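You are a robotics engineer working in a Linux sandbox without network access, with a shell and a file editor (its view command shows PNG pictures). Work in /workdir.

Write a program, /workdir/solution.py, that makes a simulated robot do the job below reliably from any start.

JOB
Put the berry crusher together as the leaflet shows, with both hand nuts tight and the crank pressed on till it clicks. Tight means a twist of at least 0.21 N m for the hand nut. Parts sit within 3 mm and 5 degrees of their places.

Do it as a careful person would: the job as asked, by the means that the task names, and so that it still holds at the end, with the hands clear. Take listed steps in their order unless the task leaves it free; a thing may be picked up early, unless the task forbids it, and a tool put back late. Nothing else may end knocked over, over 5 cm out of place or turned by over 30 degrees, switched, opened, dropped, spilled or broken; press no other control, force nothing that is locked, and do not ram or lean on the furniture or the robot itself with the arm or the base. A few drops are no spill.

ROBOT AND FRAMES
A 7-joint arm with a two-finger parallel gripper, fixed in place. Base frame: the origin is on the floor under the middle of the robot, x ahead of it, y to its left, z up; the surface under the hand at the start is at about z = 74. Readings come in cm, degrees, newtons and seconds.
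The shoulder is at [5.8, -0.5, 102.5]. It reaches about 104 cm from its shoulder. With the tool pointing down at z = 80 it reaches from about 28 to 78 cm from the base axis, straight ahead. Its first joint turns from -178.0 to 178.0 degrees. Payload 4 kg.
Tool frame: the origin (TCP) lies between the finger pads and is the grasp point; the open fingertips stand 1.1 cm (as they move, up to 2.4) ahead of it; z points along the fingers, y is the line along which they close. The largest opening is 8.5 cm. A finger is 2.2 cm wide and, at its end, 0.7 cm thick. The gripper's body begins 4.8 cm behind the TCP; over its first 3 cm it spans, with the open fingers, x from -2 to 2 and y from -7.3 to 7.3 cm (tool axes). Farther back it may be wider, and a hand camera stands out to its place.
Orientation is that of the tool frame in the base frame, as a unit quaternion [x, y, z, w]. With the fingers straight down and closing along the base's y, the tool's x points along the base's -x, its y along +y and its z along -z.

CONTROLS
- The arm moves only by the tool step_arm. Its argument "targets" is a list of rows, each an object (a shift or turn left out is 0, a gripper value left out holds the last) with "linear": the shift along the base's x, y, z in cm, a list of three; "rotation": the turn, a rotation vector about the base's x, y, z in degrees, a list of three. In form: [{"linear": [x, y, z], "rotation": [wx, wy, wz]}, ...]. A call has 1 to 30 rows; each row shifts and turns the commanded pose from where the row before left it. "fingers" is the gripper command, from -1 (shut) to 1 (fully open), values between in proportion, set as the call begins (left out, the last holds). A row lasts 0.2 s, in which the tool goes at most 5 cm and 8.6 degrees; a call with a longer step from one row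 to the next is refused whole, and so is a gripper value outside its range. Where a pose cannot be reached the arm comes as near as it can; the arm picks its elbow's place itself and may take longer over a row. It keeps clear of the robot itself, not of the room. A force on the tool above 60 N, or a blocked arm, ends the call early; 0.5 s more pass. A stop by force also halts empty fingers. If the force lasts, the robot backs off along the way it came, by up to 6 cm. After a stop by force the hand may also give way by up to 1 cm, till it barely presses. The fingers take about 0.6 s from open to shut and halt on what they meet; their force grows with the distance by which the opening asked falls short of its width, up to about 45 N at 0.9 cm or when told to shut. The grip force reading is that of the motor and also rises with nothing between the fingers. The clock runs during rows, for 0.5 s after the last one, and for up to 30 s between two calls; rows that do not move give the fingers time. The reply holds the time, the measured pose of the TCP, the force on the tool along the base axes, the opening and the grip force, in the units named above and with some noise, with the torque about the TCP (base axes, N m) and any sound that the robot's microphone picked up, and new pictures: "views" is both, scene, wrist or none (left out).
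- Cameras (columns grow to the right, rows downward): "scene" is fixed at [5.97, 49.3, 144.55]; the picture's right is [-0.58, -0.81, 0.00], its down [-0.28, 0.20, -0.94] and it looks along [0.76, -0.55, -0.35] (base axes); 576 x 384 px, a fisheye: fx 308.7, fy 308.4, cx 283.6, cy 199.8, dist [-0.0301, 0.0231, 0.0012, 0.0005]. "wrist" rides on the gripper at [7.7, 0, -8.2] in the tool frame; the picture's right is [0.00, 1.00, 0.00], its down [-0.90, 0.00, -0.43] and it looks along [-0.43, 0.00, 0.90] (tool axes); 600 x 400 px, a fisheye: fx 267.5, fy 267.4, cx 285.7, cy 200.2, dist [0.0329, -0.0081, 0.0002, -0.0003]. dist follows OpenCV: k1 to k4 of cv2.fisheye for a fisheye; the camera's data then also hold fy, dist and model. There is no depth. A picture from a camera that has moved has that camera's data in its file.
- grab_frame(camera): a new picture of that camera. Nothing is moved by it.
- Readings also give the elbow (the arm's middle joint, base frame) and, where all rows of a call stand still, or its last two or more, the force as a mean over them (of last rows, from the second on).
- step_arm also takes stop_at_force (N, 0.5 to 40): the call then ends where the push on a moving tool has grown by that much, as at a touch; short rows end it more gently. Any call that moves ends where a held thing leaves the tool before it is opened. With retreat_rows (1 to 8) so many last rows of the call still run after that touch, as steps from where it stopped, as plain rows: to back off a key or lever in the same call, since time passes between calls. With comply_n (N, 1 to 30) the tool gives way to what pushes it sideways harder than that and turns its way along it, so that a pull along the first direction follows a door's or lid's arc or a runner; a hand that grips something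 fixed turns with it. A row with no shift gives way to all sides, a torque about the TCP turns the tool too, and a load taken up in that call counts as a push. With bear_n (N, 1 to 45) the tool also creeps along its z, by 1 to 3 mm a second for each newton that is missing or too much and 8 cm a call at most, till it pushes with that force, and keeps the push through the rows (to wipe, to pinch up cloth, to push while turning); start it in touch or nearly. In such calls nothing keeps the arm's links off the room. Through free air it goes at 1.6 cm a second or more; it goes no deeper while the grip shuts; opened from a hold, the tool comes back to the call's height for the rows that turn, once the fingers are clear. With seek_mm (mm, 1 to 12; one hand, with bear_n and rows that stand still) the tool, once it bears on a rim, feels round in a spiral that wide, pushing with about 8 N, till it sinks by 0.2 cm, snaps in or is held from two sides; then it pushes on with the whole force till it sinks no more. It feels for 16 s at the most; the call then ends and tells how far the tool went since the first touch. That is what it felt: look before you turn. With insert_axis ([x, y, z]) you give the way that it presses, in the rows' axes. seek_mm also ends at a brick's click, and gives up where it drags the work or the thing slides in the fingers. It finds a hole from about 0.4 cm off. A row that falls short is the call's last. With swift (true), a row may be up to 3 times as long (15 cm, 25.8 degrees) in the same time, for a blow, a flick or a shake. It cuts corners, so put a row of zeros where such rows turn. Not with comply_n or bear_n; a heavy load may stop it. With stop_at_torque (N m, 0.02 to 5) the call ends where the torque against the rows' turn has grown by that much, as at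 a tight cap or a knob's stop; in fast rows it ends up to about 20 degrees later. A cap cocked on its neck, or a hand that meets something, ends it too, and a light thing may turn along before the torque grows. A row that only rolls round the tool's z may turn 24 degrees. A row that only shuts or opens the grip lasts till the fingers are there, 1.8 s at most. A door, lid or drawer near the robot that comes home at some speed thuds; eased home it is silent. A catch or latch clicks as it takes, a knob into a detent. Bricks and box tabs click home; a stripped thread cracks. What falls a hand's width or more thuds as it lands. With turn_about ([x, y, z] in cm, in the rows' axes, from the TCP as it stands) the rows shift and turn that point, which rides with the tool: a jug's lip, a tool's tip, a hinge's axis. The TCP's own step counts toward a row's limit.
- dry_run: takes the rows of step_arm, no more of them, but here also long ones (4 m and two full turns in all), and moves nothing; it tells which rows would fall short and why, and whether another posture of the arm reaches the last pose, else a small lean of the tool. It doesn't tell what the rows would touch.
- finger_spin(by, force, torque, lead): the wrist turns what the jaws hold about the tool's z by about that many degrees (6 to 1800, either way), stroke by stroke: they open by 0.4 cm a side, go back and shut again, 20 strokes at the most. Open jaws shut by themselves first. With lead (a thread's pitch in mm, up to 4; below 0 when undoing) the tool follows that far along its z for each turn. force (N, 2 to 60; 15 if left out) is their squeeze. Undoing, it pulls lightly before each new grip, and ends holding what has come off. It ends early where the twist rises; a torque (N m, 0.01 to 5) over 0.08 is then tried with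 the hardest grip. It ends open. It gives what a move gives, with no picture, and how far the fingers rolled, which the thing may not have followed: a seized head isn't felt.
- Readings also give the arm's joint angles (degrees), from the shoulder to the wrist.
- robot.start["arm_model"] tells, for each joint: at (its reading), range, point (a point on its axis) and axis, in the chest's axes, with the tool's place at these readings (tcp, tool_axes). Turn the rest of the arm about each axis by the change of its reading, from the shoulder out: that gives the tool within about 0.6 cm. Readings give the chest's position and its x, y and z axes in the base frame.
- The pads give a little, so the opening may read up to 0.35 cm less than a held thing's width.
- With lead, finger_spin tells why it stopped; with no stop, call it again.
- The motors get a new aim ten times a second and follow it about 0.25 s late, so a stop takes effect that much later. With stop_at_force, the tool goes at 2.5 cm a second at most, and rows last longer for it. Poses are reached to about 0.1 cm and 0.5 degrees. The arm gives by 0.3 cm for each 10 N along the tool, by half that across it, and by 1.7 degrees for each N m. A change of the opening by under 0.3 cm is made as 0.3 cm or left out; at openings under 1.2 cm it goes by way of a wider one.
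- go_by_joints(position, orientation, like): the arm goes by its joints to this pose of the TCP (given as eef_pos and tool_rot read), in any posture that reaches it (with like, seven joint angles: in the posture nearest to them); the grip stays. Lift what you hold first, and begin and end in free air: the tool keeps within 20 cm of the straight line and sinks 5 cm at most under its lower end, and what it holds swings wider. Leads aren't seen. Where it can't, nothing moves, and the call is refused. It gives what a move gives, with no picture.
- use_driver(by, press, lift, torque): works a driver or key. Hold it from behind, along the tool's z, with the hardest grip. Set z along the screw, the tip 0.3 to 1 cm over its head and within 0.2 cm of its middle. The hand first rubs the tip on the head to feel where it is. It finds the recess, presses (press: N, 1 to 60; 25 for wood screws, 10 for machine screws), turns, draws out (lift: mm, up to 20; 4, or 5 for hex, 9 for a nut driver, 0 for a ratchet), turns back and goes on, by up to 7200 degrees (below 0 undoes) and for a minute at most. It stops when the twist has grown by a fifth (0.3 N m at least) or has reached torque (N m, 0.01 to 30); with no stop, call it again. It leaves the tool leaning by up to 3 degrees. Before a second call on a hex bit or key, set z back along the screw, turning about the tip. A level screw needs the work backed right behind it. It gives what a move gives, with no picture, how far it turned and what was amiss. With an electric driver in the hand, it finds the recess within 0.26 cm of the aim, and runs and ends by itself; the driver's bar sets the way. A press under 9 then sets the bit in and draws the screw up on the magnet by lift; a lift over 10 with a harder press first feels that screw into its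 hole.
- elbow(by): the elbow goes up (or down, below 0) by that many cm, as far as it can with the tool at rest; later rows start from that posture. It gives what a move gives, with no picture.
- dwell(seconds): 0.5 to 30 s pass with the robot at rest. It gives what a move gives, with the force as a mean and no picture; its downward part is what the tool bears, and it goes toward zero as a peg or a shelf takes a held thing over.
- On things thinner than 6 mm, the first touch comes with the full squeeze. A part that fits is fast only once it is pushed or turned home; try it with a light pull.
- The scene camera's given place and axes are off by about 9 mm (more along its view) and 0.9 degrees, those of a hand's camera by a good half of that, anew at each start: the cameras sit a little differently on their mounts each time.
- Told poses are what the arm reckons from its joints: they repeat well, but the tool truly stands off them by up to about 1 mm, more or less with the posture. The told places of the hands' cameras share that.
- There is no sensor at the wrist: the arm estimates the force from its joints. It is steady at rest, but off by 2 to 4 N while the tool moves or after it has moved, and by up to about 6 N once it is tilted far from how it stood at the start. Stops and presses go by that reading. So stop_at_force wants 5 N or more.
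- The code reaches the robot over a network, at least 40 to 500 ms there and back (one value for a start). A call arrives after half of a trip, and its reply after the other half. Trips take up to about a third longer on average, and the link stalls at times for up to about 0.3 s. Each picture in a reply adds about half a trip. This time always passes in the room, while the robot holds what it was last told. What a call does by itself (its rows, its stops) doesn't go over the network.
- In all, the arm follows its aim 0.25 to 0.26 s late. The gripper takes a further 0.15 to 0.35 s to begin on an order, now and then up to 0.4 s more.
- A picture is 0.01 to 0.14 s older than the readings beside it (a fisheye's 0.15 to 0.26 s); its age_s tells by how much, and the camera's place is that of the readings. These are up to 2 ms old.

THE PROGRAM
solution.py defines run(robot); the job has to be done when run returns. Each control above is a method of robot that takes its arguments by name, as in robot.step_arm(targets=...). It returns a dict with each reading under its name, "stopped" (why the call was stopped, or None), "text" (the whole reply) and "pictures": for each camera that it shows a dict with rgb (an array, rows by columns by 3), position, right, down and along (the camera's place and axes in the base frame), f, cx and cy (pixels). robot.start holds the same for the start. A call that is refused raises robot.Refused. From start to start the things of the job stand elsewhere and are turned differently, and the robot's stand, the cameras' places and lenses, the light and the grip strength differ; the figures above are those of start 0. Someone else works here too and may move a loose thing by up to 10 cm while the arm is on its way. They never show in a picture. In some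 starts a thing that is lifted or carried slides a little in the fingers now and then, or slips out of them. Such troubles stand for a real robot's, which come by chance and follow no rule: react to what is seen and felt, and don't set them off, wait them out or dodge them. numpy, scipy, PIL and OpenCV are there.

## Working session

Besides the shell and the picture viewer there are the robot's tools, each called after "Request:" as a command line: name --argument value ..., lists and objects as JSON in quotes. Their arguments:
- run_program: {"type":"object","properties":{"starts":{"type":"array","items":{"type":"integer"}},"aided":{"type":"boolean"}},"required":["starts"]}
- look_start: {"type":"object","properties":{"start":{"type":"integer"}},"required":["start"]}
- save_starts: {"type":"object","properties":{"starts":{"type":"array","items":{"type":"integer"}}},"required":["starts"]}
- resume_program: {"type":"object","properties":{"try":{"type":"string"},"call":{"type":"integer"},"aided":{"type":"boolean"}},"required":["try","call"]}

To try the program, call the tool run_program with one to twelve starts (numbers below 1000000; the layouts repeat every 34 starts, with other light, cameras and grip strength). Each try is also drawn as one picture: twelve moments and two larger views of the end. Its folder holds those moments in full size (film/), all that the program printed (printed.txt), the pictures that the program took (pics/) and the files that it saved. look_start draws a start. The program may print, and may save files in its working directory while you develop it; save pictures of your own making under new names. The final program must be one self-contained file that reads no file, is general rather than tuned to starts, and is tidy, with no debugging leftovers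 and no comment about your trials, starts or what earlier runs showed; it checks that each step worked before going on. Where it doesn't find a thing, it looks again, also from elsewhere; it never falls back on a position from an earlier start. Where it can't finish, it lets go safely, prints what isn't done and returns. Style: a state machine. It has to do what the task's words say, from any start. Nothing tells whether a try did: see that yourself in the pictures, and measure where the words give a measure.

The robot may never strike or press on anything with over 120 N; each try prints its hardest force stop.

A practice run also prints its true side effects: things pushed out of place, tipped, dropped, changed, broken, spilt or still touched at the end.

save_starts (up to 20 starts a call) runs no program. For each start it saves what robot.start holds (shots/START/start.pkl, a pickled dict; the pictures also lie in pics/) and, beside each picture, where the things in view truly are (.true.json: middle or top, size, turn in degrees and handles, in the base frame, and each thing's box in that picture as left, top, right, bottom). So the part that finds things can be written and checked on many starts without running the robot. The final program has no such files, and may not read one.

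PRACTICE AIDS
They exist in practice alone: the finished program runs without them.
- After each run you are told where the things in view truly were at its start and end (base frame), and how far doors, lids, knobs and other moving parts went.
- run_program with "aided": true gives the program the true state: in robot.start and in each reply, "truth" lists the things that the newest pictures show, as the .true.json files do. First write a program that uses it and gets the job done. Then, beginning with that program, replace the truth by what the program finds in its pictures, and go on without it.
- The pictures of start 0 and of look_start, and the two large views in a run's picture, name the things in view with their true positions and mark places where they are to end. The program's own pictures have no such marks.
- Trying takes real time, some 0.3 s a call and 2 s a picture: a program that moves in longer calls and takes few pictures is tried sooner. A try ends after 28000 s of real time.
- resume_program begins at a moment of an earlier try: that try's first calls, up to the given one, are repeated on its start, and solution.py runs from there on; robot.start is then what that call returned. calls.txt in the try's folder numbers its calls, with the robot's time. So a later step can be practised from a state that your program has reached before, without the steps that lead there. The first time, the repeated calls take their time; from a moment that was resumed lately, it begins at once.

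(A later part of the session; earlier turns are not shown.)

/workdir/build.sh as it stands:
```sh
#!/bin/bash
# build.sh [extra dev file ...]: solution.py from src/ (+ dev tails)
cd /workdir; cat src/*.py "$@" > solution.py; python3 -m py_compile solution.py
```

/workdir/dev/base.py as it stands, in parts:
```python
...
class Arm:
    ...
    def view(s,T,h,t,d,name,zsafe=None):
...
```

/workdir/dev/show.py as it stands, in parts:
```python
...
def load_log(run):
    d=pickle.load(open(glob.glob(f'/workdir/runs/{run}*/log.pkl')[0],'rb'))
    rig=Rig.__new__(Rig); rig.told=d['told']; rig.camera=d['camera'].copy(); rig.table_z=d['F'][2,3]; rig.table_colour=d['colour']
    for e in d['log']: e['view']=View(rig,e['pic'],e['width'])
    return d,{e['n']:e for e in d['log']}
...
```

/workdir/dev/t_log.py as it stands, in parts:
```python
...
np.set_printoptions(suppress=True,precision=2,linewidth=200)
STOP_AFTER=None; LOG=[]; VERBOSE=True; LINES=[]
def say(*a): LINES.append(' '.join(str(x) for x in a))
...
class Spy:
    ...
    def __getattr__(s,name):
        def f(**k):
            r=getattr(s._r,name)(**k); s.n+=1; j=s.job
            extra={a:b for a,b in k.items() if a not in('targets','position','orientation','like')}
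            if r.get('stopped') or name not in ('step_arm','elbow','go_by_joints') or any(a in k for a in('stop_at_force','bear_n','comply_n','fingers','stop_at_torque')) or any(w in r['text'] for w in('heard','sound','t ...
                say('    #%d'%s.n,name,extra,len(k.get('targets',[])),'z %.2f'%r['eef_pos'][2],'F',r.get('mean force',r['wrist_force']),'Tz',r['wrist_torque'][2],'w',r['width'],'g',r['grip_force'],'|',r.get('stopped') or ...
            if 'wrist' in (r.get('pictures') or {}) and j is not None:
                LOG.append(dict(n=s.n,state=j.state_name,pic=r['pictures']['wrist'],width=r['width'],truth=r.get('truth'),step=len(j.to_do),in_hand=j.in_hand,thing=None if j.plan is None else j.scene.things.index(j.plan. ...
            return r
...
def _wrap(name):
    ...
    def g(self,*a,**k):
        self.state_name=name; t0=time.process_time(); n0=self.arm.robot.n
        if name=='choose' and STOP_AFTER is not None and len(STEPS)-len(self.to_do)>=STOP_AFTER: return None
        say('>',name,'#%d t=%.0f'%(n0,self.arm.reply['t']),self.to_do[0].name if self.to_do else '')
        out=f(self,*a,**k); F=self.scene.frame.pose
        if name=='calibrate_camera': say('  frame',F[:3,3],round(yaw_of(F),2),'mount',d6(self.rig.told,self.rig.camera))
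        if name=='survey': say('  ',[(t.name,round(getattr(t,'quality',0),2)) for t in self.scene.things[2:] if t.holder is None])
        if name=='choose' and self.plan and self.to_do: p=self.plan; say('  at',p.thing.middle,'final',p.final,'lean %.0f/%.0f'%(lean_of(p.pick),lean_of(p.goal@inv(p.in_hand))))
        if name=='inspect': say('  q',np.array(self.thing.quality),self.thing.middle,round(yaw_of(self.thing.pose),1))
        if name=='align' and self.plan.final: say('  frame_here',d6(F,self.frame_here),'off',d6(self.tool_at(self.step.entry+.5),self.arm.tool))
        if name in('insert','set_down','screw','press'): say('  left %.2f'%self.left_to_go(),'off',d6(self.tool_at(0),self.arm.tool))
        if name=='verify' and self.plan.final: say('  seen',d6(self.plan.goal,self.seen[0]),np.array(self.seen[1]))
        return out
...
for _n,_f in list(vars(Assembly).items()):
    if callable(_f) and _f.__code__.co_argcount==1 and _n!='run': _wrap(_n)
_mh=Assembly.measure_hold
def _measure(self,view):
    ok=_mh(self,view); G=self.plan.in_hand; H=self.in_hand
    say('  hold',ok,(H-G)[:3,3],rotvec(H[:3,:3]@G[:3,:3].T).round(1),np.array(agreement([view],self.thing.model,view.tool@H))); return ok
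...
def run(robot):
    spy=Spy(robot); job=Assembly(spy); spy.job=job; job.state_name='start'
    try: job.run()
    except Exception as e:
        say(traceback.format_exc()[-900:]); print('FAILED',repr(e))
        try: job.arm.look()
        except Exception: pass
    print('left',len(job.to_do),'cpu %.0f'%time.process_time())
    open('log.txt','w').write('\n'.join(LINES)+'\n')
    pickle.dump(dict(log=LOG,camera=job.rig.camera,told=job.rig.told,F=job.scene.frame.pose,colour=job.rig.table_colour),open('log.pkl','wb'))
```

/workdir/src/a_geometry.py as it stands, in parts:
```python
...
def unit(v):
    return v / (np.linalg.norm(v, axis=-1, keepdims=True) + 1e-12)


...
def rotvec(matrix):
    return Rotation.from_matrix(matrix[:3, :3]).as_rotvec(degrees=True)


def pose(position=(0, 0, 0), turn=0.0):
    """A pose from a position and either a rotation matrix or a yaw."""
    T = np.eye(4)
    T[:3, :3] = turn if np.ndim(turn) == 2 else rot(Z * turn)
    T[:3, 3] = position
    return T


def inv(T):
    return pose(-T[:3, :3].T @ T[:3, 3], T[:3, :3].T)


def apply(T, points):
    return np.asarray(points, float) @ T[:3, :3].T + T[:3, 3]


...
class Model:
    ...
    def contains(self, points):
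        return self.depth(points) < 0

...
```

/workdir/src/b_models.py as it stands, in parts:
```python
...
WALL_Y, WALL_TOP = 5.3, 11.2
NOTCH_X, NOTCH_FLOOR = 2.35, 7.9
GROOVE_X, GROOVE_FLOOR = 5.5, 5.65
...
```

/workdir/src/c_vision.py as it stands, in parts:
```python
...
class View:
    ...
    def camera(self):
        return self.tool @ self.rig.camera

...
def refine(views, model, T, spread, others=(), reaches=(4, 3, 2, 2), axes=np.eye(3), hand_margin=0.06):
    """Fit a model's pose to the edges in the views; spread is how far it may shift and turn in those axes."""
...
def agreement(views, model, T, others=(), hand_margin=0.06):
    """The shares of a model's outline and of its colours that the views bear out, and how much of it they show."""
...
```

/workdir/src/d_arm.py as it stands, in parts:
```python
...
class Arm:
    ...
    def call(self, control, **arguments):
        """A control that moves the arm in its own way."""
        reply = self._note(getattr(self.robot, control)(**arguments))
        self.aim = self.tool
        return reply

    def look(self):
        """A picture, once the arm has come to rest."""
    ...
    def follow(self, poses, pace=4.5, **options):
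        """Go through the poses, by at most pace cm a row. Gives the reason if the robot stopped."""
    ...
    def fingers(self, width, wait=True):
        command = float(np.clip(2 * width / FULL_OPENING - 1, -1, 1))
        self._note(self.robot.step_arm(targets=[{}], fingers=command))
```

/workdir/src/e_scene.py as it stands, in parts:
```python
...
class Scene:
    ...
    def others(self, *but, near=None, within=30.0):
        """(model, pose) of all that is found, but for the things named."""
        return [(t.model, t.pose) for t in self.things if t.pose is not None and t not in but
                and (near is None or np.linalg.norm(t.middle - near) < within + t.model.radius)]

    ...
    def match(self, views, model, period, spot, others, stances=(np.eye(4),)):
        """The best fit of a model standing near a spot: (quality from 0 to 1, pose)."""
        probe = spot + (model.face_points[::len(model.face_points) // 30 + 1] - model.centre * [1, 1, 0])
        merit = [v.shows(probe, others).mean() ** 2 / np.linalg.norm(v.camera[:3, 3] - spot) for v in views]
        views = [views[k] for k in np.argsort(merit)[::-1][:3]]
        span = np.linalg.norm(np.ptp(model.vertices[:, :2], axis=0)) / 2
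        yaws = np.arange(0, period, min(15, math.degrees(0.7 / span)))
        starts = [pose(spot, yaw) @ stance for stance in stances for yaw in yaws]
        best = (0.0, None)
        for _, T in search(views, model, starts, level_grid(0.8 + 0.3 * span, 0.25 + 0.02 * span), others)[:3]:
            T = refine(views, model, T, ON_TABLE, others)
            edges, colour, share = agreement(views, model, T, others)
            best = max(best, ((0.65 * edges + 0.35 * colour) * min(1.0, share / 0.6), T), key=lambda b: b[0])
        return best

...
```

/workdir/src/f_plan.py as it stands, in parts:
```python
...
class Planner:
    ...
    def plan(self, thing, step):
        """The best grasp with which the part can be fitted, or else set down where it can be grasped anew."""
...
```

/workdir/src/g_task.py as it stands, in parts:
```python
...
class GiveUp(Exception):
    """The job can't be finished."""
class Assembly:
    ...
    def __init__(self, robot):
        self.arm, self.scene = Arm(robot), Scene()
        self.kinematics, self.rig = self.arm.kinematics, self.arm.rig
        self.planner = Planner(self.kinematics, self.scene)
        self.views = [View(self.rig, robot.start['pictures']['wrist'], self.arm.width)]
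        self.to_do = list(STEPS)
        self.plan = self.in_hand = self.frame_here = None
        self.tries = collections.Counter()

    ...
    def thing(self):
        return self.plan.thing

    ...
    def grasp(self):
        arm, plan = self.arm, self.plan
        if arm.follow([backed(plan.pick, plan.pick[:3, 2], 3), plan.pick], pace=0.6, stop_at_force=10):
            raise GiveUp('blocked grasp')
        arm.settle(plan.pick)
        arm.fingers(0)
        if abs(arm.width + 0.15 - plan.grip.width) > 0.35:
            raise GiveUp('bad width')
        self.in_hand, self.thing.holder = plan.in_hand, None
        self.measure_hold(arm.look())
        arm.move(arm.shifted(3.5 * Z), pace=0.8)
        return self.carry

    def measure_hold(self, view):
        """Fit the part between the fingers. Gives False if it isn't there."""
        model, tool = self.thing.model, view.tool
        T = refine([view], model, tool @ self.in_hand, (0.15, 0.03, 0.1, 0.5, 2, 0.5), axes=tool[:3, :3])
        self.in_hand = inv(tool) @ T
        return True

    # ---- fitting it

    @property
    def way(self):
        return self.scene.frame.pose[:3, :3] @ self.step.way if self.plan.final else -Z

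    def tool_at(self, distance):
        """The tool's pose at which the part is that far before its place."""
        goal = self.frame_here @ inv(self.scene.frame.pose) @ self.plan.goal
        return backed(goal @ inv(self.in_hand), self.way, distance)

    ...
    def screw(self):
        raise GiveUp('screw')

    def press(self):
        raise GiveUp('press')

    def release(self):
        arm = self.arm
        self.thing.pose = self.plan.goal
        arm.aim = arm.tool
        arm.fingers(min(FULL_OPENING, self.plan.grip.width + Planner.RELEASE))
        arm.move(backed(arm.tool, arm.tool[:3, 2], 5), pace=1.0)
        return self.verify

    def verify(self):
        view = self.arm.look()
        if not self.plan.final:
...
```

View /tmp/a.png

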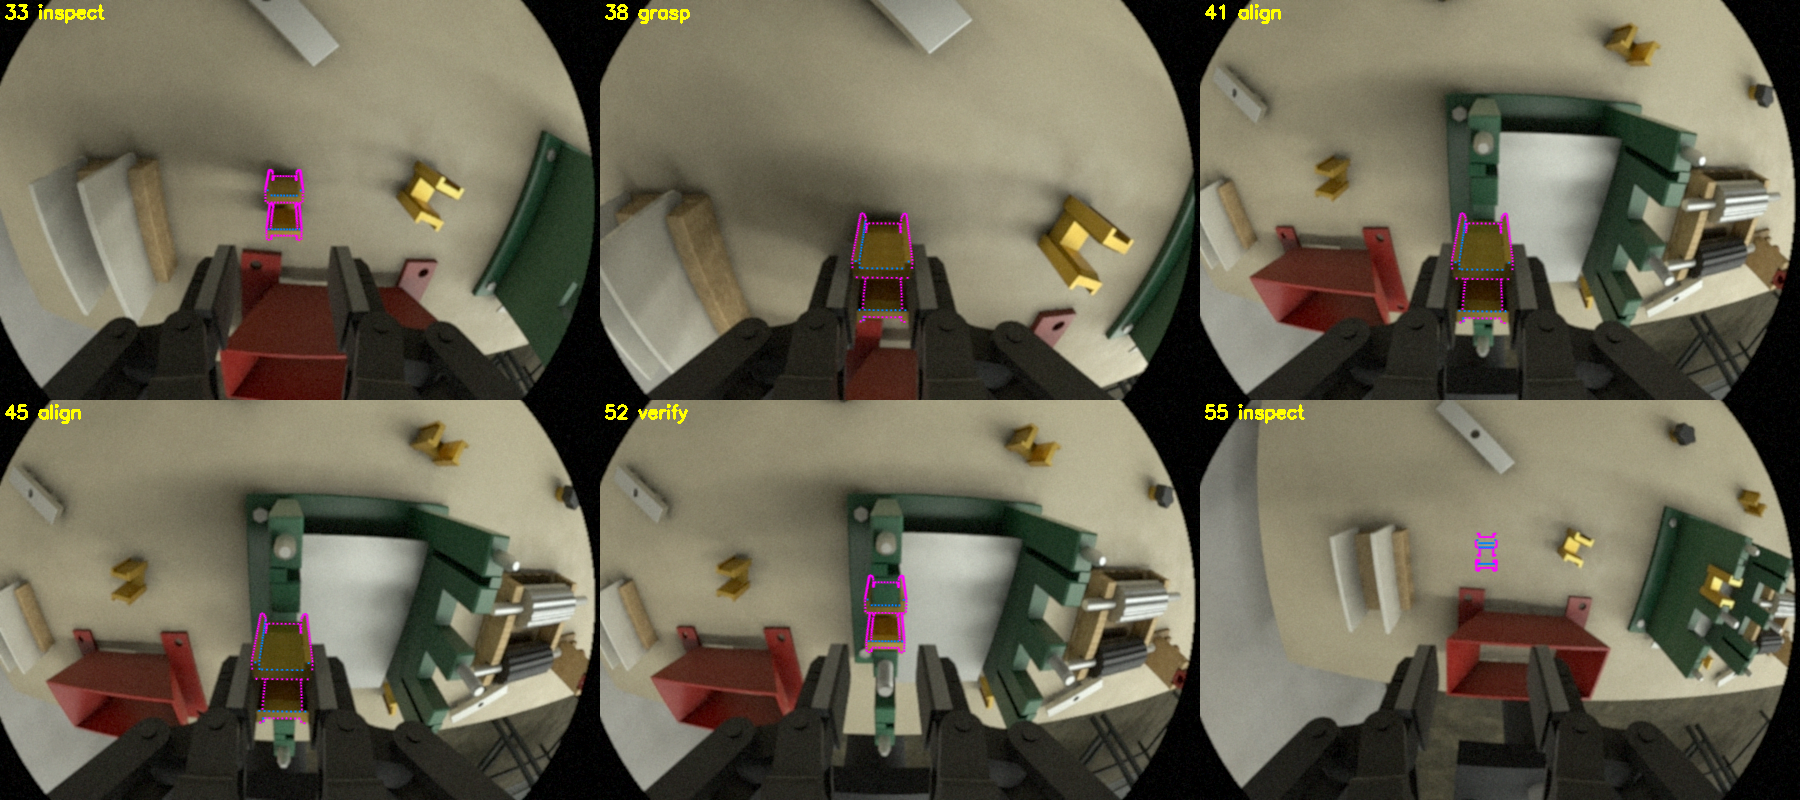

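```bash
cd /workdir && python3 - <<'E'
s=open('/workdir/src/e_scene.py').read()
s=s.replace('''            edges, colour, share = agreement(views, model, T, others)
            best = max(best, ((0.65''','''            inner = apply(T, model.face_points - 0.12 * model.face_normals)
            if any(other.contains(apply(inv(at), inner)).mean() > 0.1 for other, at in others):
                continue
            edges, colour, share = agreement(views, model, T, others)
            best = max(best, ((0.65''')
open('/workdir/src/e_scene.py','w').write(s)
s=open('/workdir/src/g_task.py').read()
s=s.replace('''        raise GiveUp('screw')
''','''        arm = self.arm
        arm.follow([self.tool_at(0.3)], pace=0.15, stop_at_force=6)
        for _ in range(6):
            reply = arm.call('finger_spin', by=720, force=15, torque=0.3, lead=1.5)
            arm.look()
            if 'twist' in reply['text']:
                break
        return self.release
''').replace('''        raise GiveUp('press')
''','''        self.arm.follow([self.tool_at(-0.8)], pace=0.12, stop_at_force=35)
        self.arm.look()
        return self.release
''')
open('/workdir/src/g_task.py','w').write(s)
s=open('/workdir/dev/t_log.py').read()
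s=s.replace("and _n!='run'","and _n not in('run','left_to_go')").replace("'chest','mean force')","'chest','mean force','joints allow')").replace("round(getattr(t,'quality',0),2)","round(float(getattr(t,'quality',0)),2)")
s=s.replace("extra={a:b for","extra={a:round(b,2) if isinstance(b,float) else b for").replace("any(w in r['text'] for w in('heard','sound','thud','click','reach'))","name!='elbow' and any(w in r['text'] for w in('heard','sound','thud','click','reach'))")
open('/workdir/dev/t_log.py','w').write(s)
E
./build.sh dev/t_log.py
```

```text
(no output)
```

Request:
run_program --starts '[2]'

```text
start 2: the program ran to its end; ended at 190 s after 98 calls; force stops 0; side effects: cr bearing3 is still touched; picture: runs/011_start2/film.png
truly, at the start (base frame, cm): brass bearing middle [58.7, 20.7, 75.7], turned 97.0 degrees; brass bearing middle [60.7, 11.6, 75.7], turned -104.0 degrees; brass bearing middle [72.4, -14.4, 75.7], turned 155.0 degrees; brass bearing middle [47.0, -15.4, 75.7], turned 10.0 degrees; splash board middle [55.1, 34.8, 77.6], turned 7.0 degrees; splash board middle [55.6, 30.5, 77.6], turned 7.0 degrees; long drive roller middle [59.5, -31.5, 77.2], turned 4.0 degrees; black idle roller middle [51.9, -31.0, 77.2], turned 4.0 degrees; keeper bar middle [43.8, -29.0, 74.9], turned -150.0 degrees; keeper bar middle [70.5, 23.2, 74.9], turned 139.0 degrees; red hopper middle [47.8, 15.0, 77.6], turned 2.0 degrees; hand nut middle [71.6, -33.0, 75.3], turned 113.0 degrees; hand nut middle [76.2, 0.7, 75.3], turned 108.0 degrees; red crank middle [50.3, -46.2, 79.6], turned -86.0 degrees; roller cradle middle [55.7, -30.8, 75.8], turned -86.0 degrees; crank rest middle [50.2, -44.6, 77.9], turned -86.0 degrees
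truly, at the end (base frame, cm): brass bearing middle [61.4, -2.7, 83.5], turned 90.0 degrees; brass bearing middle [61.3, -13.3, 83.5], turned -89.0 degrees; brass bearing middle [72.4, -14.4, 75.7], turned 155.0 degrees; brass bearing middle [56.5, -2.7, 86.8], turned 90.0 degrees; splash board middle [55.1, 34.8, 77.6], turned 7.0 degrees; splash board middle [55.6, 30.5, 77.6], turned 7.0 degrees; long drive roller middle [59.5, -31.5, 77.2], turned 4.0 degrees; black idle roller middle [51.9, -31.0, 77.2], turned 4.0 degrees; keeper bar middle [43.8, -29.0, 74.9], turned -150.0 degrees; red hopper middle [47.8, 15.0, 77.6], turned 2.0 degrees; hand nut middle [71.6, -33.0, 75.3], turned 113.0 degrees; hand nut middle [76.2, 0.7, 75.3], turned 108.0 degrees; red crank middle [50.3, -46.2, 79.6], turned -86.0 degrees; roller cradle middle [55.7, -30.8, 75.8], turned -86.0 degrees; leaflet middle [94.3, -9.1, 87.3], turned -94.0 degrees; board stand middle [55.3, 32.6, 75.2], turned -83.0 degrees
FAILED GiveUp('jam')
left 12 cpu 58
```

```bash
cd /workdir; grep -v "^> \(carry\|release\|verify\|grasp\|inspect\|align\|insert\)\|fingers': -0\.\|stop_at_force': 10" runs/011_start2/log.txt | cut -c1-220
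```

```text
> find_frame #0 t=0 bearing
> calibrate_camera #2 t=10 bearing
  frame [58.89 -8.05 74.05] -0.23 mount [0.14 0.02 1.66] [ 0.5 -0.  -0.4]
> survey #13 t=34 bearing
   [('hopper', 0.86), ('cradle', 0.75), ('crank rest', 0.79), ('board stand', 0.76), ('bearing', 0.79), ('bearing', 0.78), ('bearing', 0.72), ('bearing', 0.7), ('nut', 0.89), ('nut', 0.8), ('keeper', 0.74), ('keeper', 0.
> choose #28 t=61 bearing
  at [58.67 20.61 75.75] final True lean 0/0
  q [0.77 0.86 1.  ] [58.56 20.63 75.75] 96.4
    #37 step_arm {'fingers': -1.0} 1 z 77.68 F [0.66, 0.1, 0.86] Tz 0.17 w 2.0 g 31.3 |  
  hold True [ 0.06 -0.01 -0.1 ] [ 0.1  0.7 -0.1] [0.77 0.84 0.83]
  hold True [ 0.05 -0.01 -0.09] [ 0.2  0.5 -0.1] [0.74 0.82 0.83]
  hold True [ 0.05 -0.01 -0.09] [ 0.2  0.7 -0. ] [0.77 0.81 0.83]
  frame_here [-0.06  0.02  0.04] [ 0.  0. -0.] off [-0.06 -0.09  0.02] [-0.3 -0.  -0.3]
    #49 step_arm {'stop_at_force': 8} 17 z 85.50 F [-1.4, -0.2, 6.0] Tz 0.22 w 2.0 g 31.5 |  
  left -0.03 off [-0.02 -0.02  0.03] [-0.3  0.1 -0.3]
  seen [ 0.02  0.1  -0.06] [-0.2 -0.   0.1] [0.86 0.72 0.86]
> choose #52 t=124 bearing
  at [60.63 11.56 75.75] final True lean 0/0
  q [0.74 0.9  1.  ] [60.48 11.57 75.75] 75.4
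    #61 step_arm {'fingers': -1.0} 1 z 77.73 F [0.32, 0.18, 0.31] Tz 0.18 w 2.0 g 32.1 |  
  hold True [ 0.12  0.   -0.07] [-0.1  1.   0.2] [0.79 0.84 0.84]
  hold True [ 0.11  0.01 -0.06] [-0.2  0.8  0.4] [0.8  0.85 0.84]
  hold True [ 0.11  0.01 -0.07] [-0.3  0.7  0.5] [0.83 0.87 0.84]
  frame_here [-0.04 -0.02  0.01] [-0.  0. -0.] off [-0.    0.    0.03] [-0.1 -0.6 -0.3]
    #73 step_arm {'stop_at_force': 8} 17 z 85.53 F [0.3, -0.3, 2.9] Tz 0.23 w 2.0 g 32.2 | stopped in row 17: the force on the tool changed by as much as was asked; the commanded pose now lies on the row's line, as far a
  left 0.03 off [ 0.    0.01 -0.03] [-0.1 -0.6 -0.3]
  seen [-0.01  0.14 -0.07] [0.5 0.  0.5] [0.79 0.73 0.86]
> choose #76 t=160 bearing
  at [ 46.86 -15.39  75.76] final True lean 24/24
  q [0.87 0.9  1.  ] [ 46.94 -15.23  75.76] 10.0
    #85 step_arm {'fingers': -1.0} 1 z 77.53 F [1.81, 0.51, 2.3] Tz 0.31 w 2.0 g 32.2 |  
  hold True [ 0.15  0.01 -0.21] [0.  0.3 0.5] [0.79 0.88 0.85]
  hold True [ 0.27  0.   -0.27] [0.1 2.2 0.3] [0.71 0.82 0.89]
  hold True [ 0.3  0.  -0.3] [0.2 2.4 0.3] [0.74 0.69 0.9 ]
  frame_here [-0.05 -0.01  0.05] [-0.  -0.   0.1] off [-0.03 -0.03  0.07] [-0.5  0.1 -0.2]
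    #97 step_arm {'stop_at_force': 8} 17 z 88.70 F [0.0, 0.2, 2.4] Tz 0.19 w 2.0 g 31.7 | stopped in row 5: the force on the tool changed by as much as was asked; the commanded pose now lies on the row's line, as far alo
Traceback (most recent call last):
  File "solution.py", line 1494, in run
    try: job.run()
         ~~~~~~~^^
  File "solution.py", line 1212, in run
    state = state()
  File "solution.py", line 1475, in g
    out=f(self,*a,**k); F=self.scene.frame.pose
  File "solution.py", line 1399, in insert
    raise GiveUp('jam')
<run_path>.GiveUp: jam
```

```bash
cd /workdir && python3 - <<'E'
s=open('/workdir/src/g_task.py').read()
a=s.index("    def measure_hold"); b=s.index("    # ---- fitting it")
s=s[:a]+'''    def measure_hold(self, view):
        """Fit the part between the fingers. Gives False if it isn't there."""
        model, tool = self.thing.model, view.tool
        T = tool @ self.gripped
        sight = unit(apply(T, model.centre) - view.camera[:3, 3])
        axes = np.array([np.cross(tool[:3, 1], sight), tool[:3, 1], sight]).T
        T = refine([view], model, T, (0.2, 0.02, 0.008, 0.2, 2, 0.2), axes=axes)
        self.in_hand = inv(tool) @ T
        return True

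'''+s[b:]
s=s.replace('''        self.in_hand, self.thing.holder = plan.in_hand, None
        self.measure_hold(arm.look())
''','''        view = arm.look()
        T = view.tool @ plan.in_hand
        T[2, 3] = self.thing.pose[2, 3]
        T = refine([view], self.thing.model, T, (0.15, 0.15, 0.005, 0.15, 0.15, 0.3), self.scene.others(self.thing))
        self.in_hand = self.gripped = inv(view.tool) @ T
        self.thing.holder = None
''').replace("self.plan = self.in_hand = self.frame_here","self.plan = self.gripped = self.in_hand = self.frame_here")
open('/workdir/src/g_task.py','w').write(s)
s=open('/workdir/src/b_models.py').read()
s=s.replace("NOTCH_X, NOTCH_FLOOR = 2.35, 7.9","NOTCH_X, NOTCH_FLOOR = 2.35, 7.82")
open('/workdir/src/b_models.py','w').write(s)
s=open('/workdir/dev/t_log.py').read()
s=s.replace("s.n+=1; j=s.job\n","s.n+=1; j=s.job\n            CALLS.append((s.n,name,k,{a:b for a,b in r.items() if a not in('pictures','truth')}))\n").replace("LINES=[]","LINES=[]; CALLS=[]").replace("dict(log=LOG,","dict(log=LOG,calls=CALLS,")
s=s.replace("        if name=='inspect':","        if name=='grasp' and self.gripped is not None: G=self.plan.in_hand; H=self.gripped; say('  gripped',(H-G)[:3,3],rotvec(H[:3,:3]@G[:3,:3].T).round(1))\n        if name=='inspect':").replace("ok=_mh(self,view); G=self.plan.in_hand;","ok=_mh(self,view); G=self.gripped;")
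s=s.replace("r.get('stopped') or '',","(r.get('stopped') or '')[:45],").replace("'joints allow')","'joints allow','stopped in')")
open('/workdir/dev/t_log.py','w').write(s)
E
./build.sh dev/t_log.py; cat > dev/lg <<'E'
#!/bin/bash
# lg RUN [from-call]: condensed log
grep -v "^> \(carry\|release\|verify\|grasp\|inspect\|align\|insert\)\|fingers': -\?0\.\|stop_at_force': 10} .*|  $" /workdir/runs/$1*/log.txt | cut -c1-${2:-200}
E
chmod +x dev/lg
```

```text
(no output)
```

Request:
run_program --starts '[2,9]'

```text
start 2: the program ran to its end; ended at 118 s after 50 calls; force stops 0; side effects: cr bearing0 is still touched; picture: runs/012_start2/film.png
truly, at the start (base frame, cm): brass bearing middle [58.7, 20.7, 75.7], turned 97.0 degrees; brass bearing middle [60.7, 11.6, 75.7], turned -104.0 degrees; brass bearing middle [72.4, -14.4, 75.7], turned 155.0 degrees; brass bearing middle [47.0, -15.4, 75.7], turned 10.0 degrees; splash board middle [55.1, 34.8, 77.6], turned 7.0 degrees; splash board middle [55.6, 30.5, 77.6], turned 7.0 degrees; long drive roller middle [59.5, -31.5, 77.2], turned 4.0 degrees; black idle roller middle [51.9, -31.0, 77.2], turned 4.0 degrees; keeper bar middle [43.8, -29.0, 74.9], turned -150.0 degrees; keeper bar middle [70.5, 23.2, 74.9], turned 139.0 degrees; red hopper middle [47.8, 15.0, 77.6], turned 2.0 degrees; hand nut middle [71.6, -33.0, 75.3], turned 113.0 degrees; hand nut middle [76.2, 0.7, 75.3], turned 108.0 degrees; red crank middle [50.3, -46.2, 79.6], turned -86.0 degrees; roller cradle middle [55.7, -30.8, 75.8], turned -86.0 degrees; crank rest middle [50.2, -44.6, 77.9], turned -86.0 degrees
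truly, at the end (base frame, cm): brass bearing middle [61.4, -2.7, 86.7], turned 90.0 degrees; brass bearing middle [60.7, 11.6, 75.7], turned -104.0 degrees; brass bearing middle [72.4, -14.4, 75.7], turned 155.0 degrees; brass bearing middle [47.0, -15.4, 75.7], turned 10.0 degrees; splash board middle [55.1, 34.8, 77.6], turned 7.0 degrees; splash board middle [55.6, 30.5, 77.6], turned 7.0 degrees; long drive roller middle [59.5, -31.5, 77.2], turned 4.0 degrees; black idle roller middle [51.9, -31.0, 77.2], turned 4.0 degrees; keeper bar middle [43.8, -29.0, 74.9], turned -150.0 degrees; keeper bar middle [70.5, 23.2, 74.9], turned 139.0 degrees; red hopper middle [47.8, 15.0, 77.6], turned 2.0 degrees; hand nut middle [71.6, -33.0, 75.3], turned 113.0 degrees; hand nut middle [76.2, 0.7, 75.3], turned 108.0 degrees; red crank middle [50.3, -46.2, 79.6], turned -86.0 degrees; roller cradle middle [55.7, -30.8, 75.8], turned -86.0 degrees; leaflet middle [94.3, -9.1, 87.3], turned -94.0 degrees
FAILED GiveUp('jam')
left 14 cpu 52

start 9: the program ran to its end; ended at 141 s after 50 calls; force stops 0; side effects: cr bearing2 is still touched; picture: runs/012_start9/film.png
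truly, at the start (base frame, cm): brass bearing middle [45.5, 2.8, 75.7], turned -123.0 degrees; brass bearing middle [69.3, -9.4, 75.7], turned -86.0 degrees; brass bearing middle [43.8, -7.2, 75.7], turned 76.0 degrees; brass bearing middle [64.5, -29.9, 75.7], turned -69.0 degrees; splash board middle [47.0, 48.4, 77.6], turned 5.0 degrees; splash board middle [47.4, 44.0, 77.6], turned 5.0 degrees; long drive roller middle [56.9, -21.8, 77.2], turned 3.0 degrees; black idle roller middle [49.3, -21.2, 77.2], turned 3.0 degrees; keeper bar middle [65.9, -18.1, 74.9], turned 3.0 degrees; keeper bar middle [64.5, 32.7, 74.9], turned -123.0 degrees; red hopper middle [45.6, 23.7, 77.6], turned -1.0 degrees; hand nut middle [57.9, -41.0, 75.3], turned -166.0 degrees; hand nut middle [75.9, 28.6, 75.3], turned -120.0 degrees; red crank middle [44.4, -40.4, 79.6], turned -83.0 degrees
truly, at the end (base frame, cm): brass bearing middle [45.5, 2.8, 75.7], turned -123.0 degrees; brass bearing middle [69.3, -9.4, 75.7], turned -86.0 degrees; brass bearing middle [61.4, 7.3, 86.6], turned 90.0 degrees; brass bearing middle [64.5, -29.9, 75.7], turned -69.0 degrees; splash board middle [47.0, 48.4, 77.6], turned 5.0 degrees; splash board middle [47.4, 44.0, 77.6], turned 5.0 degrees; long drive roller middle [56.9, -21.8, 77.2], turned 3.0 degrees; black idle roller middle [49.3, -21.2, 77.2], turned 3.0 degrees; keeper bar middle [65.9, -18.1, 74.9], turned 3.0 degrees; keeper bar middle [64.5, 32.7, 74.9], turned -123.0 degrees; red hopper middle [45.6, 23.7, 77.6], turned -1.0 degrees; hand nut middle [57.9, -41.0, 75.3], turned -166.0 degrees; hand nut middle [75.9, 28.6, 75.3], turned -120.0 degrees; red crank middle [44.4, -40.4, 79.6], turned -83.0 degrees; leaflet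 middle [88.9, 1.1, 87.3], turned -109.0 degrees; roller cradle middle [53.2, -21.0, 75.8], turned -87.0 degrees
FAILED GiveUp('jam')
left 14 cpu 50
```

```bash
cd /workdir; dev/lg 012_start2 | grep -v "^  q\|^  at"; dev/lg 012_start9 | tail -32
```

```text
> find_frame #0 t=0 bearing
> calibrate_camera #2 t=9 bearing
  frame [58.89 -8.05 74.06] -0.24 mount [0.14 0.02 1.66] [ 0.5 -0.  -0.4]
> survey #13 t=34 bearing
   [('hopper', 0.82), ('cradle', 0.74), ('crank rest', 0.79), ('board stand', 0.88), ('bearing', 0.79), ('bearing', 0.78), ('bearing', 0.72), ('bearing', 0.7), ('nut', 0.89), ('nut', 0.82), ('keeper',
> choose #28 t=60 bearing
    #37 step_arm {'fingers': -1.0} 1 z 77.72 F [-0.09, -0.51, 0.3] Tz 0.07 w 2.0 g 31.7 |  
  gripped [-0.05 -0.01  0.04] [-0.  0. -0.]
  hold True [-0.01  0.   -0.01] [ 0.  -0.2 -0. ] [0.68 0.87 0.82]
  hold True [-0.01  0.   -0.01] [ 0. -0. -0.] [0.69 0.84 0.82]
  frame_here [-0.06  0.02  0.04] [ 0. -0. -0.] off [0.   0.11 0.03] [ 0.1  0.4 -0.5]
    #49 step_arm {'stop_at_force': 8} 17 z 88.64 F [2.4, 1.4, -0.1] Tz 0.24 w 2.0 g 31.5 | stopped in row 6: the force on the tool chang 
Traceback (most recent call last):
  File "solution.py", line 1503, in run
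    try: job.run()
         ~~~~~~~^^
  File "solution.py", line 1212, in run
    state = state()
  File "solution.py", line 1483, in g
    out=f(self,*a,**k); F=self.scene.frame.pose
  File "solution.py", line 1406, in insert
    raise GiveUp('jam')
<run_path>.GiveUp: jam

> find_frame #0 t=0 bearing
> calibrate_camera #2 t=10 bearing
  frame [58.98  1.98 73.99] -0.03 mount [ 0.14  0.04 -0.  ] [ 0.   0.5 -0.6]
> survey #13 t=39 bearing
   [('hopper', 0.87), ('cradle', 0.78), ('crank rest', 0.93), ('board stand', 0.91), ('bearing', 0.76), ('bearing', 0.76), ('bearing', 0.8), ('bearing', 0.79), ('nut', 0.9), ('nut', 0.5), ('keeper', 0
> choose #28 t=72 bearing
  at [43.73 -7.18 75.69] final True lean 0/0
  q [0.83 0.9  1.  ] [43.75 -7.22 75.69] 75.7
    #37 step_arm {'fingers': -1.0} 1 z 77.67 F [1.23, -1.96, 0.66] Tz 0.05 w 2.0 g 29.3 |  
  gripped [-0.03 -0.01  0.03] [ 0.   0.  -0.1]
  hold True [-0.01 -0.   -0.01] [ 0.  -0.2 -0.1] [0.76 0.88 0.8 ]
  hold True [-0.01 -0.   -0.01] [ 0.  -0.2 -0. ] [0.75 0.89 0.8 ]
  frame_here [ 0.02 -0.04  0.03] [0. 0. 0.] off [0.01 0.02 0.  ] [-0.3  0.2 -0.2]
    #49 step_arm {'stop_at_force': 8} 17 z 88.63 F [-1.0, -5.2, -0.5] Tz 0.02 w 2.0 g 28.7 | stopped in row 6: the force on the tool chang 
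Traceback (most recent call last):
  File "solution.py", line 1503, in run
    try: job.run()
         ~~~~~~~^^
  File "solution.py", line 1212, in run
    state = state()
  File "solution.py", line 1483, in g
    out=f(self,*a,**k); F=self.scene.frame.pose
  File "solution.py", line 1406, in insert
    raise GiveUp('jam')
<run_path>.GiveUp: jam
```

```bash
cd /workdir; cat > /tmp/t1.py <<'E'
__name__='x'; exec(open('/workdir/dev/show.py').read())
for run in ('012_start2','012_start9'):
    d,L=load_log(run); prev=None
    for n,name,k,r in d['calls']:
        T=pose(r['eef_pos'],Rotation.from_quat(r['tool_rot']).as_matrix())
        if n>=33 and name=='step_arm':
            lin=np.sum([t.get('linear',[0,0,0]) for t in k['targets']],axis=0); ro=np.sum([t.get('rotation',[0,0,0]) for t in k['targets']],axis=0)
            print(n,len(k['targets']),'cmd',lin.round(2),ro.round(2),'got',(T-prev)[:3,3].round(2),rotvec(T[:3,:3]@prev[:3,:3].T).round(2),'F',r['wrist_force'],'pic' if n in L else '', (L[n]['view'].tool-T)[:3,3].round(2) if n in L else '')
        prev=T
    print(d['calls'][48][3]['text'])
E
python3 /tmp/t1.py; python3 dev/show.py 012_start9 -3 -2 -1 -z
```

```text
33 1 cmd [0 0 0] [0 0 0] got [ 0.   -0.03  0.02] [ 0.01 -0.11 -0.  ] F [0.8, 1.4, 0.7] pic [-0.18 -0.03  0.02]
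34 10 cmd [-0.02  0.03 -5.99] [-0.02  0.22  0.3 ] got [ 0.02  0.02 -6.01] [-0.02  0.46  0.  ] F [0.3, 0.5, 1.9]  
35 1 cmd [-0.04  0.01  0.02] [ 0.01 -0.24  0.3 ] got [0.01 0.01 0.05] [ 0.12 -0.11  0.46] F [0.4, 0.0, 1.8]  
36 1 cmd [-0.05  0.   -0.03] [-0.11 -0.13 -0.16] got [-0.1   0.1  -0.02] [-0.32 -0.36 -0.  ] F [-0.2, -0.7, 0.0]  
37 1 cmd [0 0 0] [0 0 0] got [ 0.01 -0.01  0.01] [0. 0. 0.] F [0.0, -0.6, 0.6]  
38 1 cmd [0 0 0] [0 0 0] got [0. 0. 0.] [0. 0. 0.] F [0.1, -0.6, 0.6] pic [-0.19 -0.05  0.04]
39 5 cmd [0.  0.  3.5] [0. 0. 0.] got [-0.02 -0.04  3.46] [0. 0. 0.] F [-0.9, 0.2, -1.7]  
40 14 cmd [  2.84 -23.44   9.16] [ 0.19  0.27 -6.85] got [  2.87 -23.46   9.21] [ 0.58  0.26 -6.88] F [-0.7, 1.5, -0.7]  
41 1 cmd [0 0 0] [0 0 0] got [ 0.01  0.01 -0.02] [0. 0. 0.] F [-0.5, 1.3, -0.5] pic [-0.18 -0.03  0.01]
42 2 cmd [-0.11  0.03 -0.98] [-0.39 -0.23  0.08] got [-0.12  0.06 -0.98] [-0.69 -0.23 -0.  ] F [0.5, 1.1, 0.1]  
43 1 cmd [ 0.01 -0.03  0.  ] [ 0.3  -0.    0.08] got [-0.02 -0.01 -0.05] [ 0.46 -0.12 -0.11] F [-0.1, 0.7, -0.3]  
44 1 cmd [ 0.03 -0.02  0.05] [-0.16  0.11  0.2 ] got [ 0.1  -0.07  0.1 ] [0. 0. 0.] F [-0.5, 0.4, -0.6]  
45 1 cmd [0 0 0] [0 0 0] got [-0.01  0.01 -0.02] [0. 0. 0.] F [-0.4, 0.3, -0.5] pic [-0.17 -0.01  0.04]
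46 1 cmd [-0.07  0.01 -0.05] [-0.08  0.38  0.07] got [-0.05  0.08 -0.03] [-0.23  0.69  0.12] F [0.5, 0.7, -0.6]  
47 1 cmd [-0.02 -0.07 -0.02] [ 0.15 -0.31 -0.04] got [-0.07 -0.1  -0.01] [ 0.11 -0.   -0.11] F [-0.1, 0.2, -0.2]  
48 1 cmd [ 0.05  0.03 -0.01] [ 0.03 -0.31  0.07] got [ 0.05 -0.08 -0.04] [ 0.11 -0.69  0.57] F [-0.8, 0.3, -1.5]  
49 17 cmd [-0.   -0.   -4.05] [0. 0. 0.] got [-0.12  0.09 -0.7 ] [0. 0. 0.] F [2.4, 1.4, -0.1]  
50 1 cmd [0 0 0] [0 0 0] got [0.02 0.   0.05] [-0.11  0.23  0.  ] F [-0.6, 0.6, -0.1] pic [-0.14 -0.03  0.05]
t: 117.1
eef_pos: [61.31, -2.76, 88.64]
tool_rot: [1.0, 0.001, 0.004, -0.003]
wrist_force: [2.4, 1.4, -0.1]
wrist_torque: [-0.07, 0.33, 0.24]
width: 2.0
grip_force: 31.5
joint angles: [-12.9, 42.2, -17.8, 77.0, 13.1, 62.4, -6.4]
elbow: [33.31, -6.8, 133.82]
joints allow a turn about the tool's z of: [210.0, -210.0]
chest position: [-0.0, 0.0, 102.49]
chest axes: [[1.0, 0.0, 0.0], [0.0, 1.0, 0.0], [0.0, 0.0, 1.0]]
stopped in row 6: the force on the tool changed by as much as was asked; the commanded pose now lies on the row's line, as far along as the tool got
33 1 cmd [0 0 0] [0 0 0] got [ 0.01 -0.01  0.05] [-0.03 -0.23 -0.  ] F [-0.5, -1.2, 0.8] pic [ 0.06 -0.09  0.03]
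34 11 cmd [-0.05 -0.03 -6.05] [-0.1   0.01 -0.16] got [-0.09  0.02 -6.09] [0. 0. 0.] F [-0.8, -2.6, 0.0]  
35 1 cmd [ 0.04 -0.05  0.04] [-0.1   0.01 -0.16] got [ 0.03 -0.1  -0.01] [0. 0. 0.] F [-0.5, -2.8, 0.3]  
36 1 cmd [0.01 0.05 0.05] [-0.1   0.01 -0.16] got [0.04 0.05 0.12] [-0.55  0.19 -0.34] F [1.3, -2.1, 0.7]  
37 1 cmd [0 0 0] [0 0 0] got [ 0.    0.03 -0.02] [0.   0.   0.11] F [1.3, -2.1, 0.6]  
38 1 cmd [0 0 0] [0 0 0] got [0. 0. 0.] [0. 0. 0.] F [1.3, -2.1, 0.5] pic [ 0.05 -0.11  0.01]
39 5 cmd [0.  0.  3.5] [0. 0. 0.] got [-0.02  0.02  3.6 ] [-0.   -0.   -0.11] F [-0.1, -3.0, 0.2]  
40 15 cmd [17.63 14.44  9.04] [ 0.54 -0.15 14.51] got [17.66 14.45  8.94] [ 0.64 -0.37 14.59] F [1.1, -1.6, -0.2]  
41 1 cmd [0 0 0] [0 0 0] got [-0.03  0.   -0.01] [0.   0.11 0.  ] F [1.1, -2.1, -0.2] pic [ 0.06 -0.11 -0.  ]
42 2 cmd [-0.   -0.04 -0.88] [-0.15 -0.03 -0.18] got [ 0.03 -0.11 -0.94] [0. 0. 0.] F [-0.2, -0.8, -0.9]  
43 1 cmd [-0.03  0.07  0.06] [-0.15 -0.03 -0.18] got [-0.05  0.11  0.12] [ 0.   -0.11 -0.46] F [0.8, -3.4, 1.0]  
44 1 cmd [ 0.02 -0.04 -0.06] [-0.15  0.09  0.28] got [ 0.   -0.02 -0.05] [-0.46 -0.11  0.46] F [0.1, -2.5, -0.6]  
45 1 cmd [0 0 0] [0 0 0] got [-0.01 -0.02 -0.02] [0. 0. 0.] F [0.1, -2.5, -0.4] pic [ 0.08 -0.11  0.02]
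46 1 cmd [ 0.01 -0.01  0.  ] [ 0.28  0.15 -0.16] got [ 0.01 -0.01 -0.02] [0.46 0.23 0.  ] F [-0.5, -3.1, 0.1]  
47 1 cmd [0.   0.   0.02] [-0.18 -0.08 -0.16] got [0.   0.01 0.08] [ 0.    0.   -0.46] F [0.7, -3.0, -0.4]  
48 1 cmd [ 0.   -0.01 -0.06] [-0.18 -0.08  0.29] got [ 0.01 -0.03 -0.06] [-0.46 -0.23  0.46] F [0.0, -2.4, -0.7]  
49 17 cmd [-0.    0.01 -4.05] [0. 0. 0.] got [-0.05  0.01 -0.68] [0. 0. 0.] F [-1.0, -5.2, -0.5]  
50 1 cmd [0 0 0] [0 0 0] got [ 0.    0.   -0.01] [0. 0. 0.] F [-0.9, -5.4, -0.5] pic [ 0.05 -0.12  0.01]
t: 139.5
eef_pos: [61.27, 7.31, 88.63]
tool_rot: [1.0, 0.0, 0.004, 0.002]
wrist_force: [-1.0, -5.2, -0.5]
wrist_torque: [0.82, -0.27, 0.02]
width: 2.0
grip_force: 28.7
joint angles: [-1.0, 42.4, -15.8, 76.1, 12.3, 62.7, -16.4]
elbow: [34.19, -1.1, 133.68]
joints allow a turn about the tool's z of: [200.0, -220.0]
chest position: [0.01, 0.01, 102.49]
chest axes: [[1.0, 0.0, 0.0], [0.0, 1.0, 0.0], [0.0, 0.0, 1.0]]
stopped in row 6: the force on the tool changed by as much as was asked; the commanded pose now lies on the row's line, as far along as the tool got
```

View /tmp/a.png

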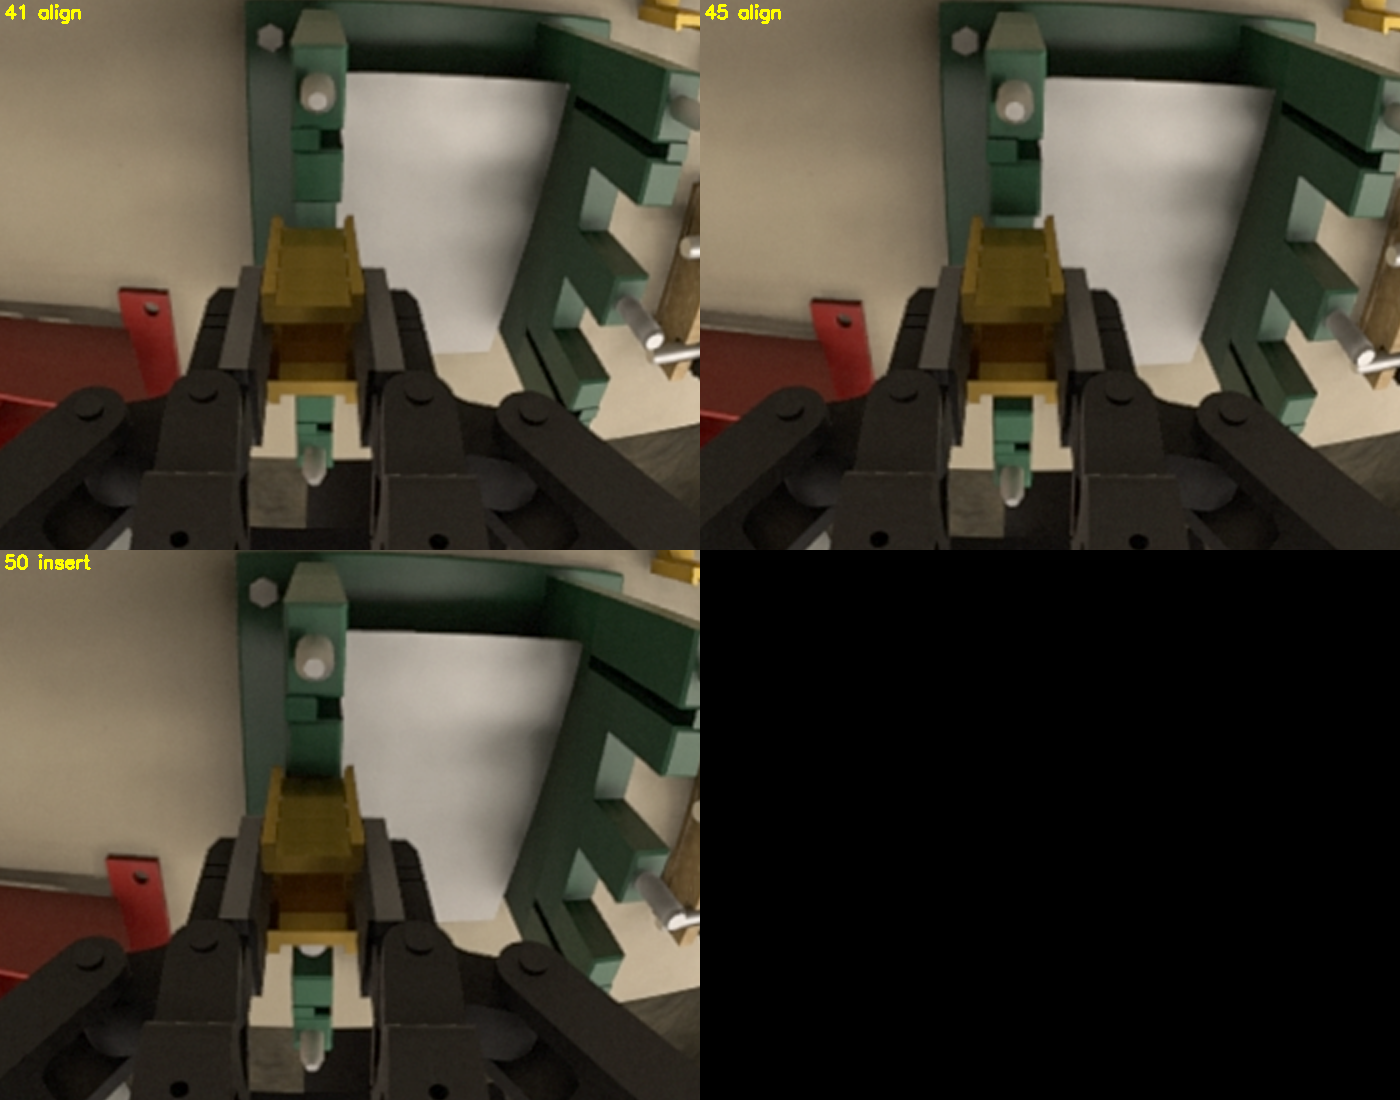

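```bash
cd /workdir; cat > solution.py <<'E'
def run(robot):
    def show(t,r): print(t,r['eef_pos'],r.get('mean force',r['wrist_force']),r['wrist_torque'],(r['stopped'] or '')[:30])
    for k in range(8):
        r=robot.step_arm(targets=[{'linear':[0,0,-0.1]},{},{}]); show(k,r)
    r=robot.step_arm(targets=[{'linear':[0,0,-0.2]}]*14,stop_at_force=15); show('on',r)
    for k in range(4):
        r=robot.step_arm(targets=[{'linear':[0,0,-0.1]},{},{}]); show(k,r)
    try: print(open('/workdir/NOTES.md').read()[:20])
    except Exception as e: print(e)
    import os,time; t=time.time(); print(os.cpu_count(),os.getcwd())
E
```

```text
(no output)
```

Request:
resume_program --try "012_start9" --call 49

```text
start 9: the program ran to its end; ended at 162 s after 13 calls; force stops 0; side effects: cr bearing2 is still touched; picture: runs/013_start9/film.png
truly, at the start (base frame, cm): brass bearing middle [45.5, 2.8, 75.7], turned -123.0 degrees; brass bearing middle [69.3, -9.4, 75.7], turned -86.0 degrees; brass bearing middle [43.8, -7.2, 75.7], turned 76.0 degrees; brass bearing middle [64.5, -29.9, 75.7], turned -69.0 degrees; splash board middle [47.0, 48.4, 77.6], turned 5.0 degrees; splash board middle [47.4, 44.0, 77.6], turned 5.0 degrees; long drive roller middle [56.9, -21.8, 77.2], turned 3.0 degrees; black idle roller middle [49.3, -21.2, 77.2], turned 3.0 degrees; keeper bar middle [65.9, -18.1, 74.9], turned 3.0 degrees; keeper bar middle [64.5, 32.7, 74.9], turned -123.0 degrees; red hopper middle [45.6, 23.7, 77.6], turned -1.0 degrees; hand nut middle [57.9, -41.0, 75.3], turned -166.0 degrees; hand nut middle [75.9, 28.6, 75.3], turned -120.0 degrees; red crank middle [44.4, -40.4, 79.6], turned -83.0 degrees
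truly, at the end (base frame, cm): brass bearing middle [45.5, 2.8, 75.7], turned -123.0 degrees; brass bearing middle [69.3, -9.4, 75.7], turned -86.0 degrees; brass bearing middle [61.4, 7.3, 83.5], turned 90.0 degrees; brass bearing middle [64.5, -29.9, 75.7], turned -69.0 degrees; splash board middle [47.0, 48.4, 77.6], turned 5.0 degrees; splash board middle [47.4, 44.0, 77.6], turned 5.0 degrees; long drive roller middle [56.9, -21.8, 77.2], turned 3.0 degrees; black idle roller middle [49.3, -21.2, 77.2], turned 3.0 degrees; keeper bar middle [65.9, -18.1, 74.9], turned 3.0 degrees; keeper bar middle [64.5, 32.7, 74.9], turned -123.0 degrees; red hopper middle [45.6, 23.7, 77.6], turned -1.0 degrees; hand nut middle [57.9, -41.0, 75.3], turned -166.0 degrees; hand nut middle [75.9, 28.6, 75.3], turned -120.0 degrees; red crank middle [44.4, -40.4, 79.6], turned -83.0 degrees; leaflet middle [88.9, 1.1, 87.3], turned -109.0 degrees; roller cradle middle [53.2, -21.0, 75.8], turned -87.0 degrees
0 [61.28, 7.3, 88.53] [-0.91, -3.02, 0.67] [0.43, -0.01, 0.01] 
1 [61.29, 7.3, 88.47] [-1.57, -1.66, 1.98] [0.32, 0.07, 0.0] 
2 [61.29, 7.3, 88.36] [0.47, -2.6, 1.77] [0.54, 0.1, 0.03] 
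3 [61.31, 7.35, 88.18] [-1.96, -2.45, -0.24] [0.46, -0.24, 0.05] 
4 [61.3, 7.34, 88.17] [-3.09, -1.5, -0.44] [0.49, -0.26, 0.06] 
5 [61.27, 7.29, 88.09] [-2.68, -2.42, 0.19] [0.57, -0.14, 0.05] 
6 [61.28, 7.32, 87.99] [-2.92, -4.1, 0.77] [0.68, -0.09, 0.02] 
7 [61.26, 7.31, 87.87] [-0.88, -2.63, -0.01] [0.54, -0.2, 0.07] 
on [61.26, 7.28, 85.46] [-5.1, -3.5, 7.7] [0.44, 0.02, 0.02] 
0 [61.26, 7.29, 85.45] [-5.72, -3.61, 9.49] [0.45, 0.07, 0.02] 
1 [61.26, 7.29, 85.45] [-6.26, -3.68, 11.1] [0.44, 0.08, 0.02] 
2 [61.26, 7.29, 85.45] [-5.0, -3.1, 12.15] [0.46, 0.08, 0.02] 
3 [61.26, 7.29, 85.45] [-7.23, -3.84, 14.27] [0.43, 0.11, 0.02] 
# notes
Leaflet (fra
2 /workdir/runs/013_start9
```

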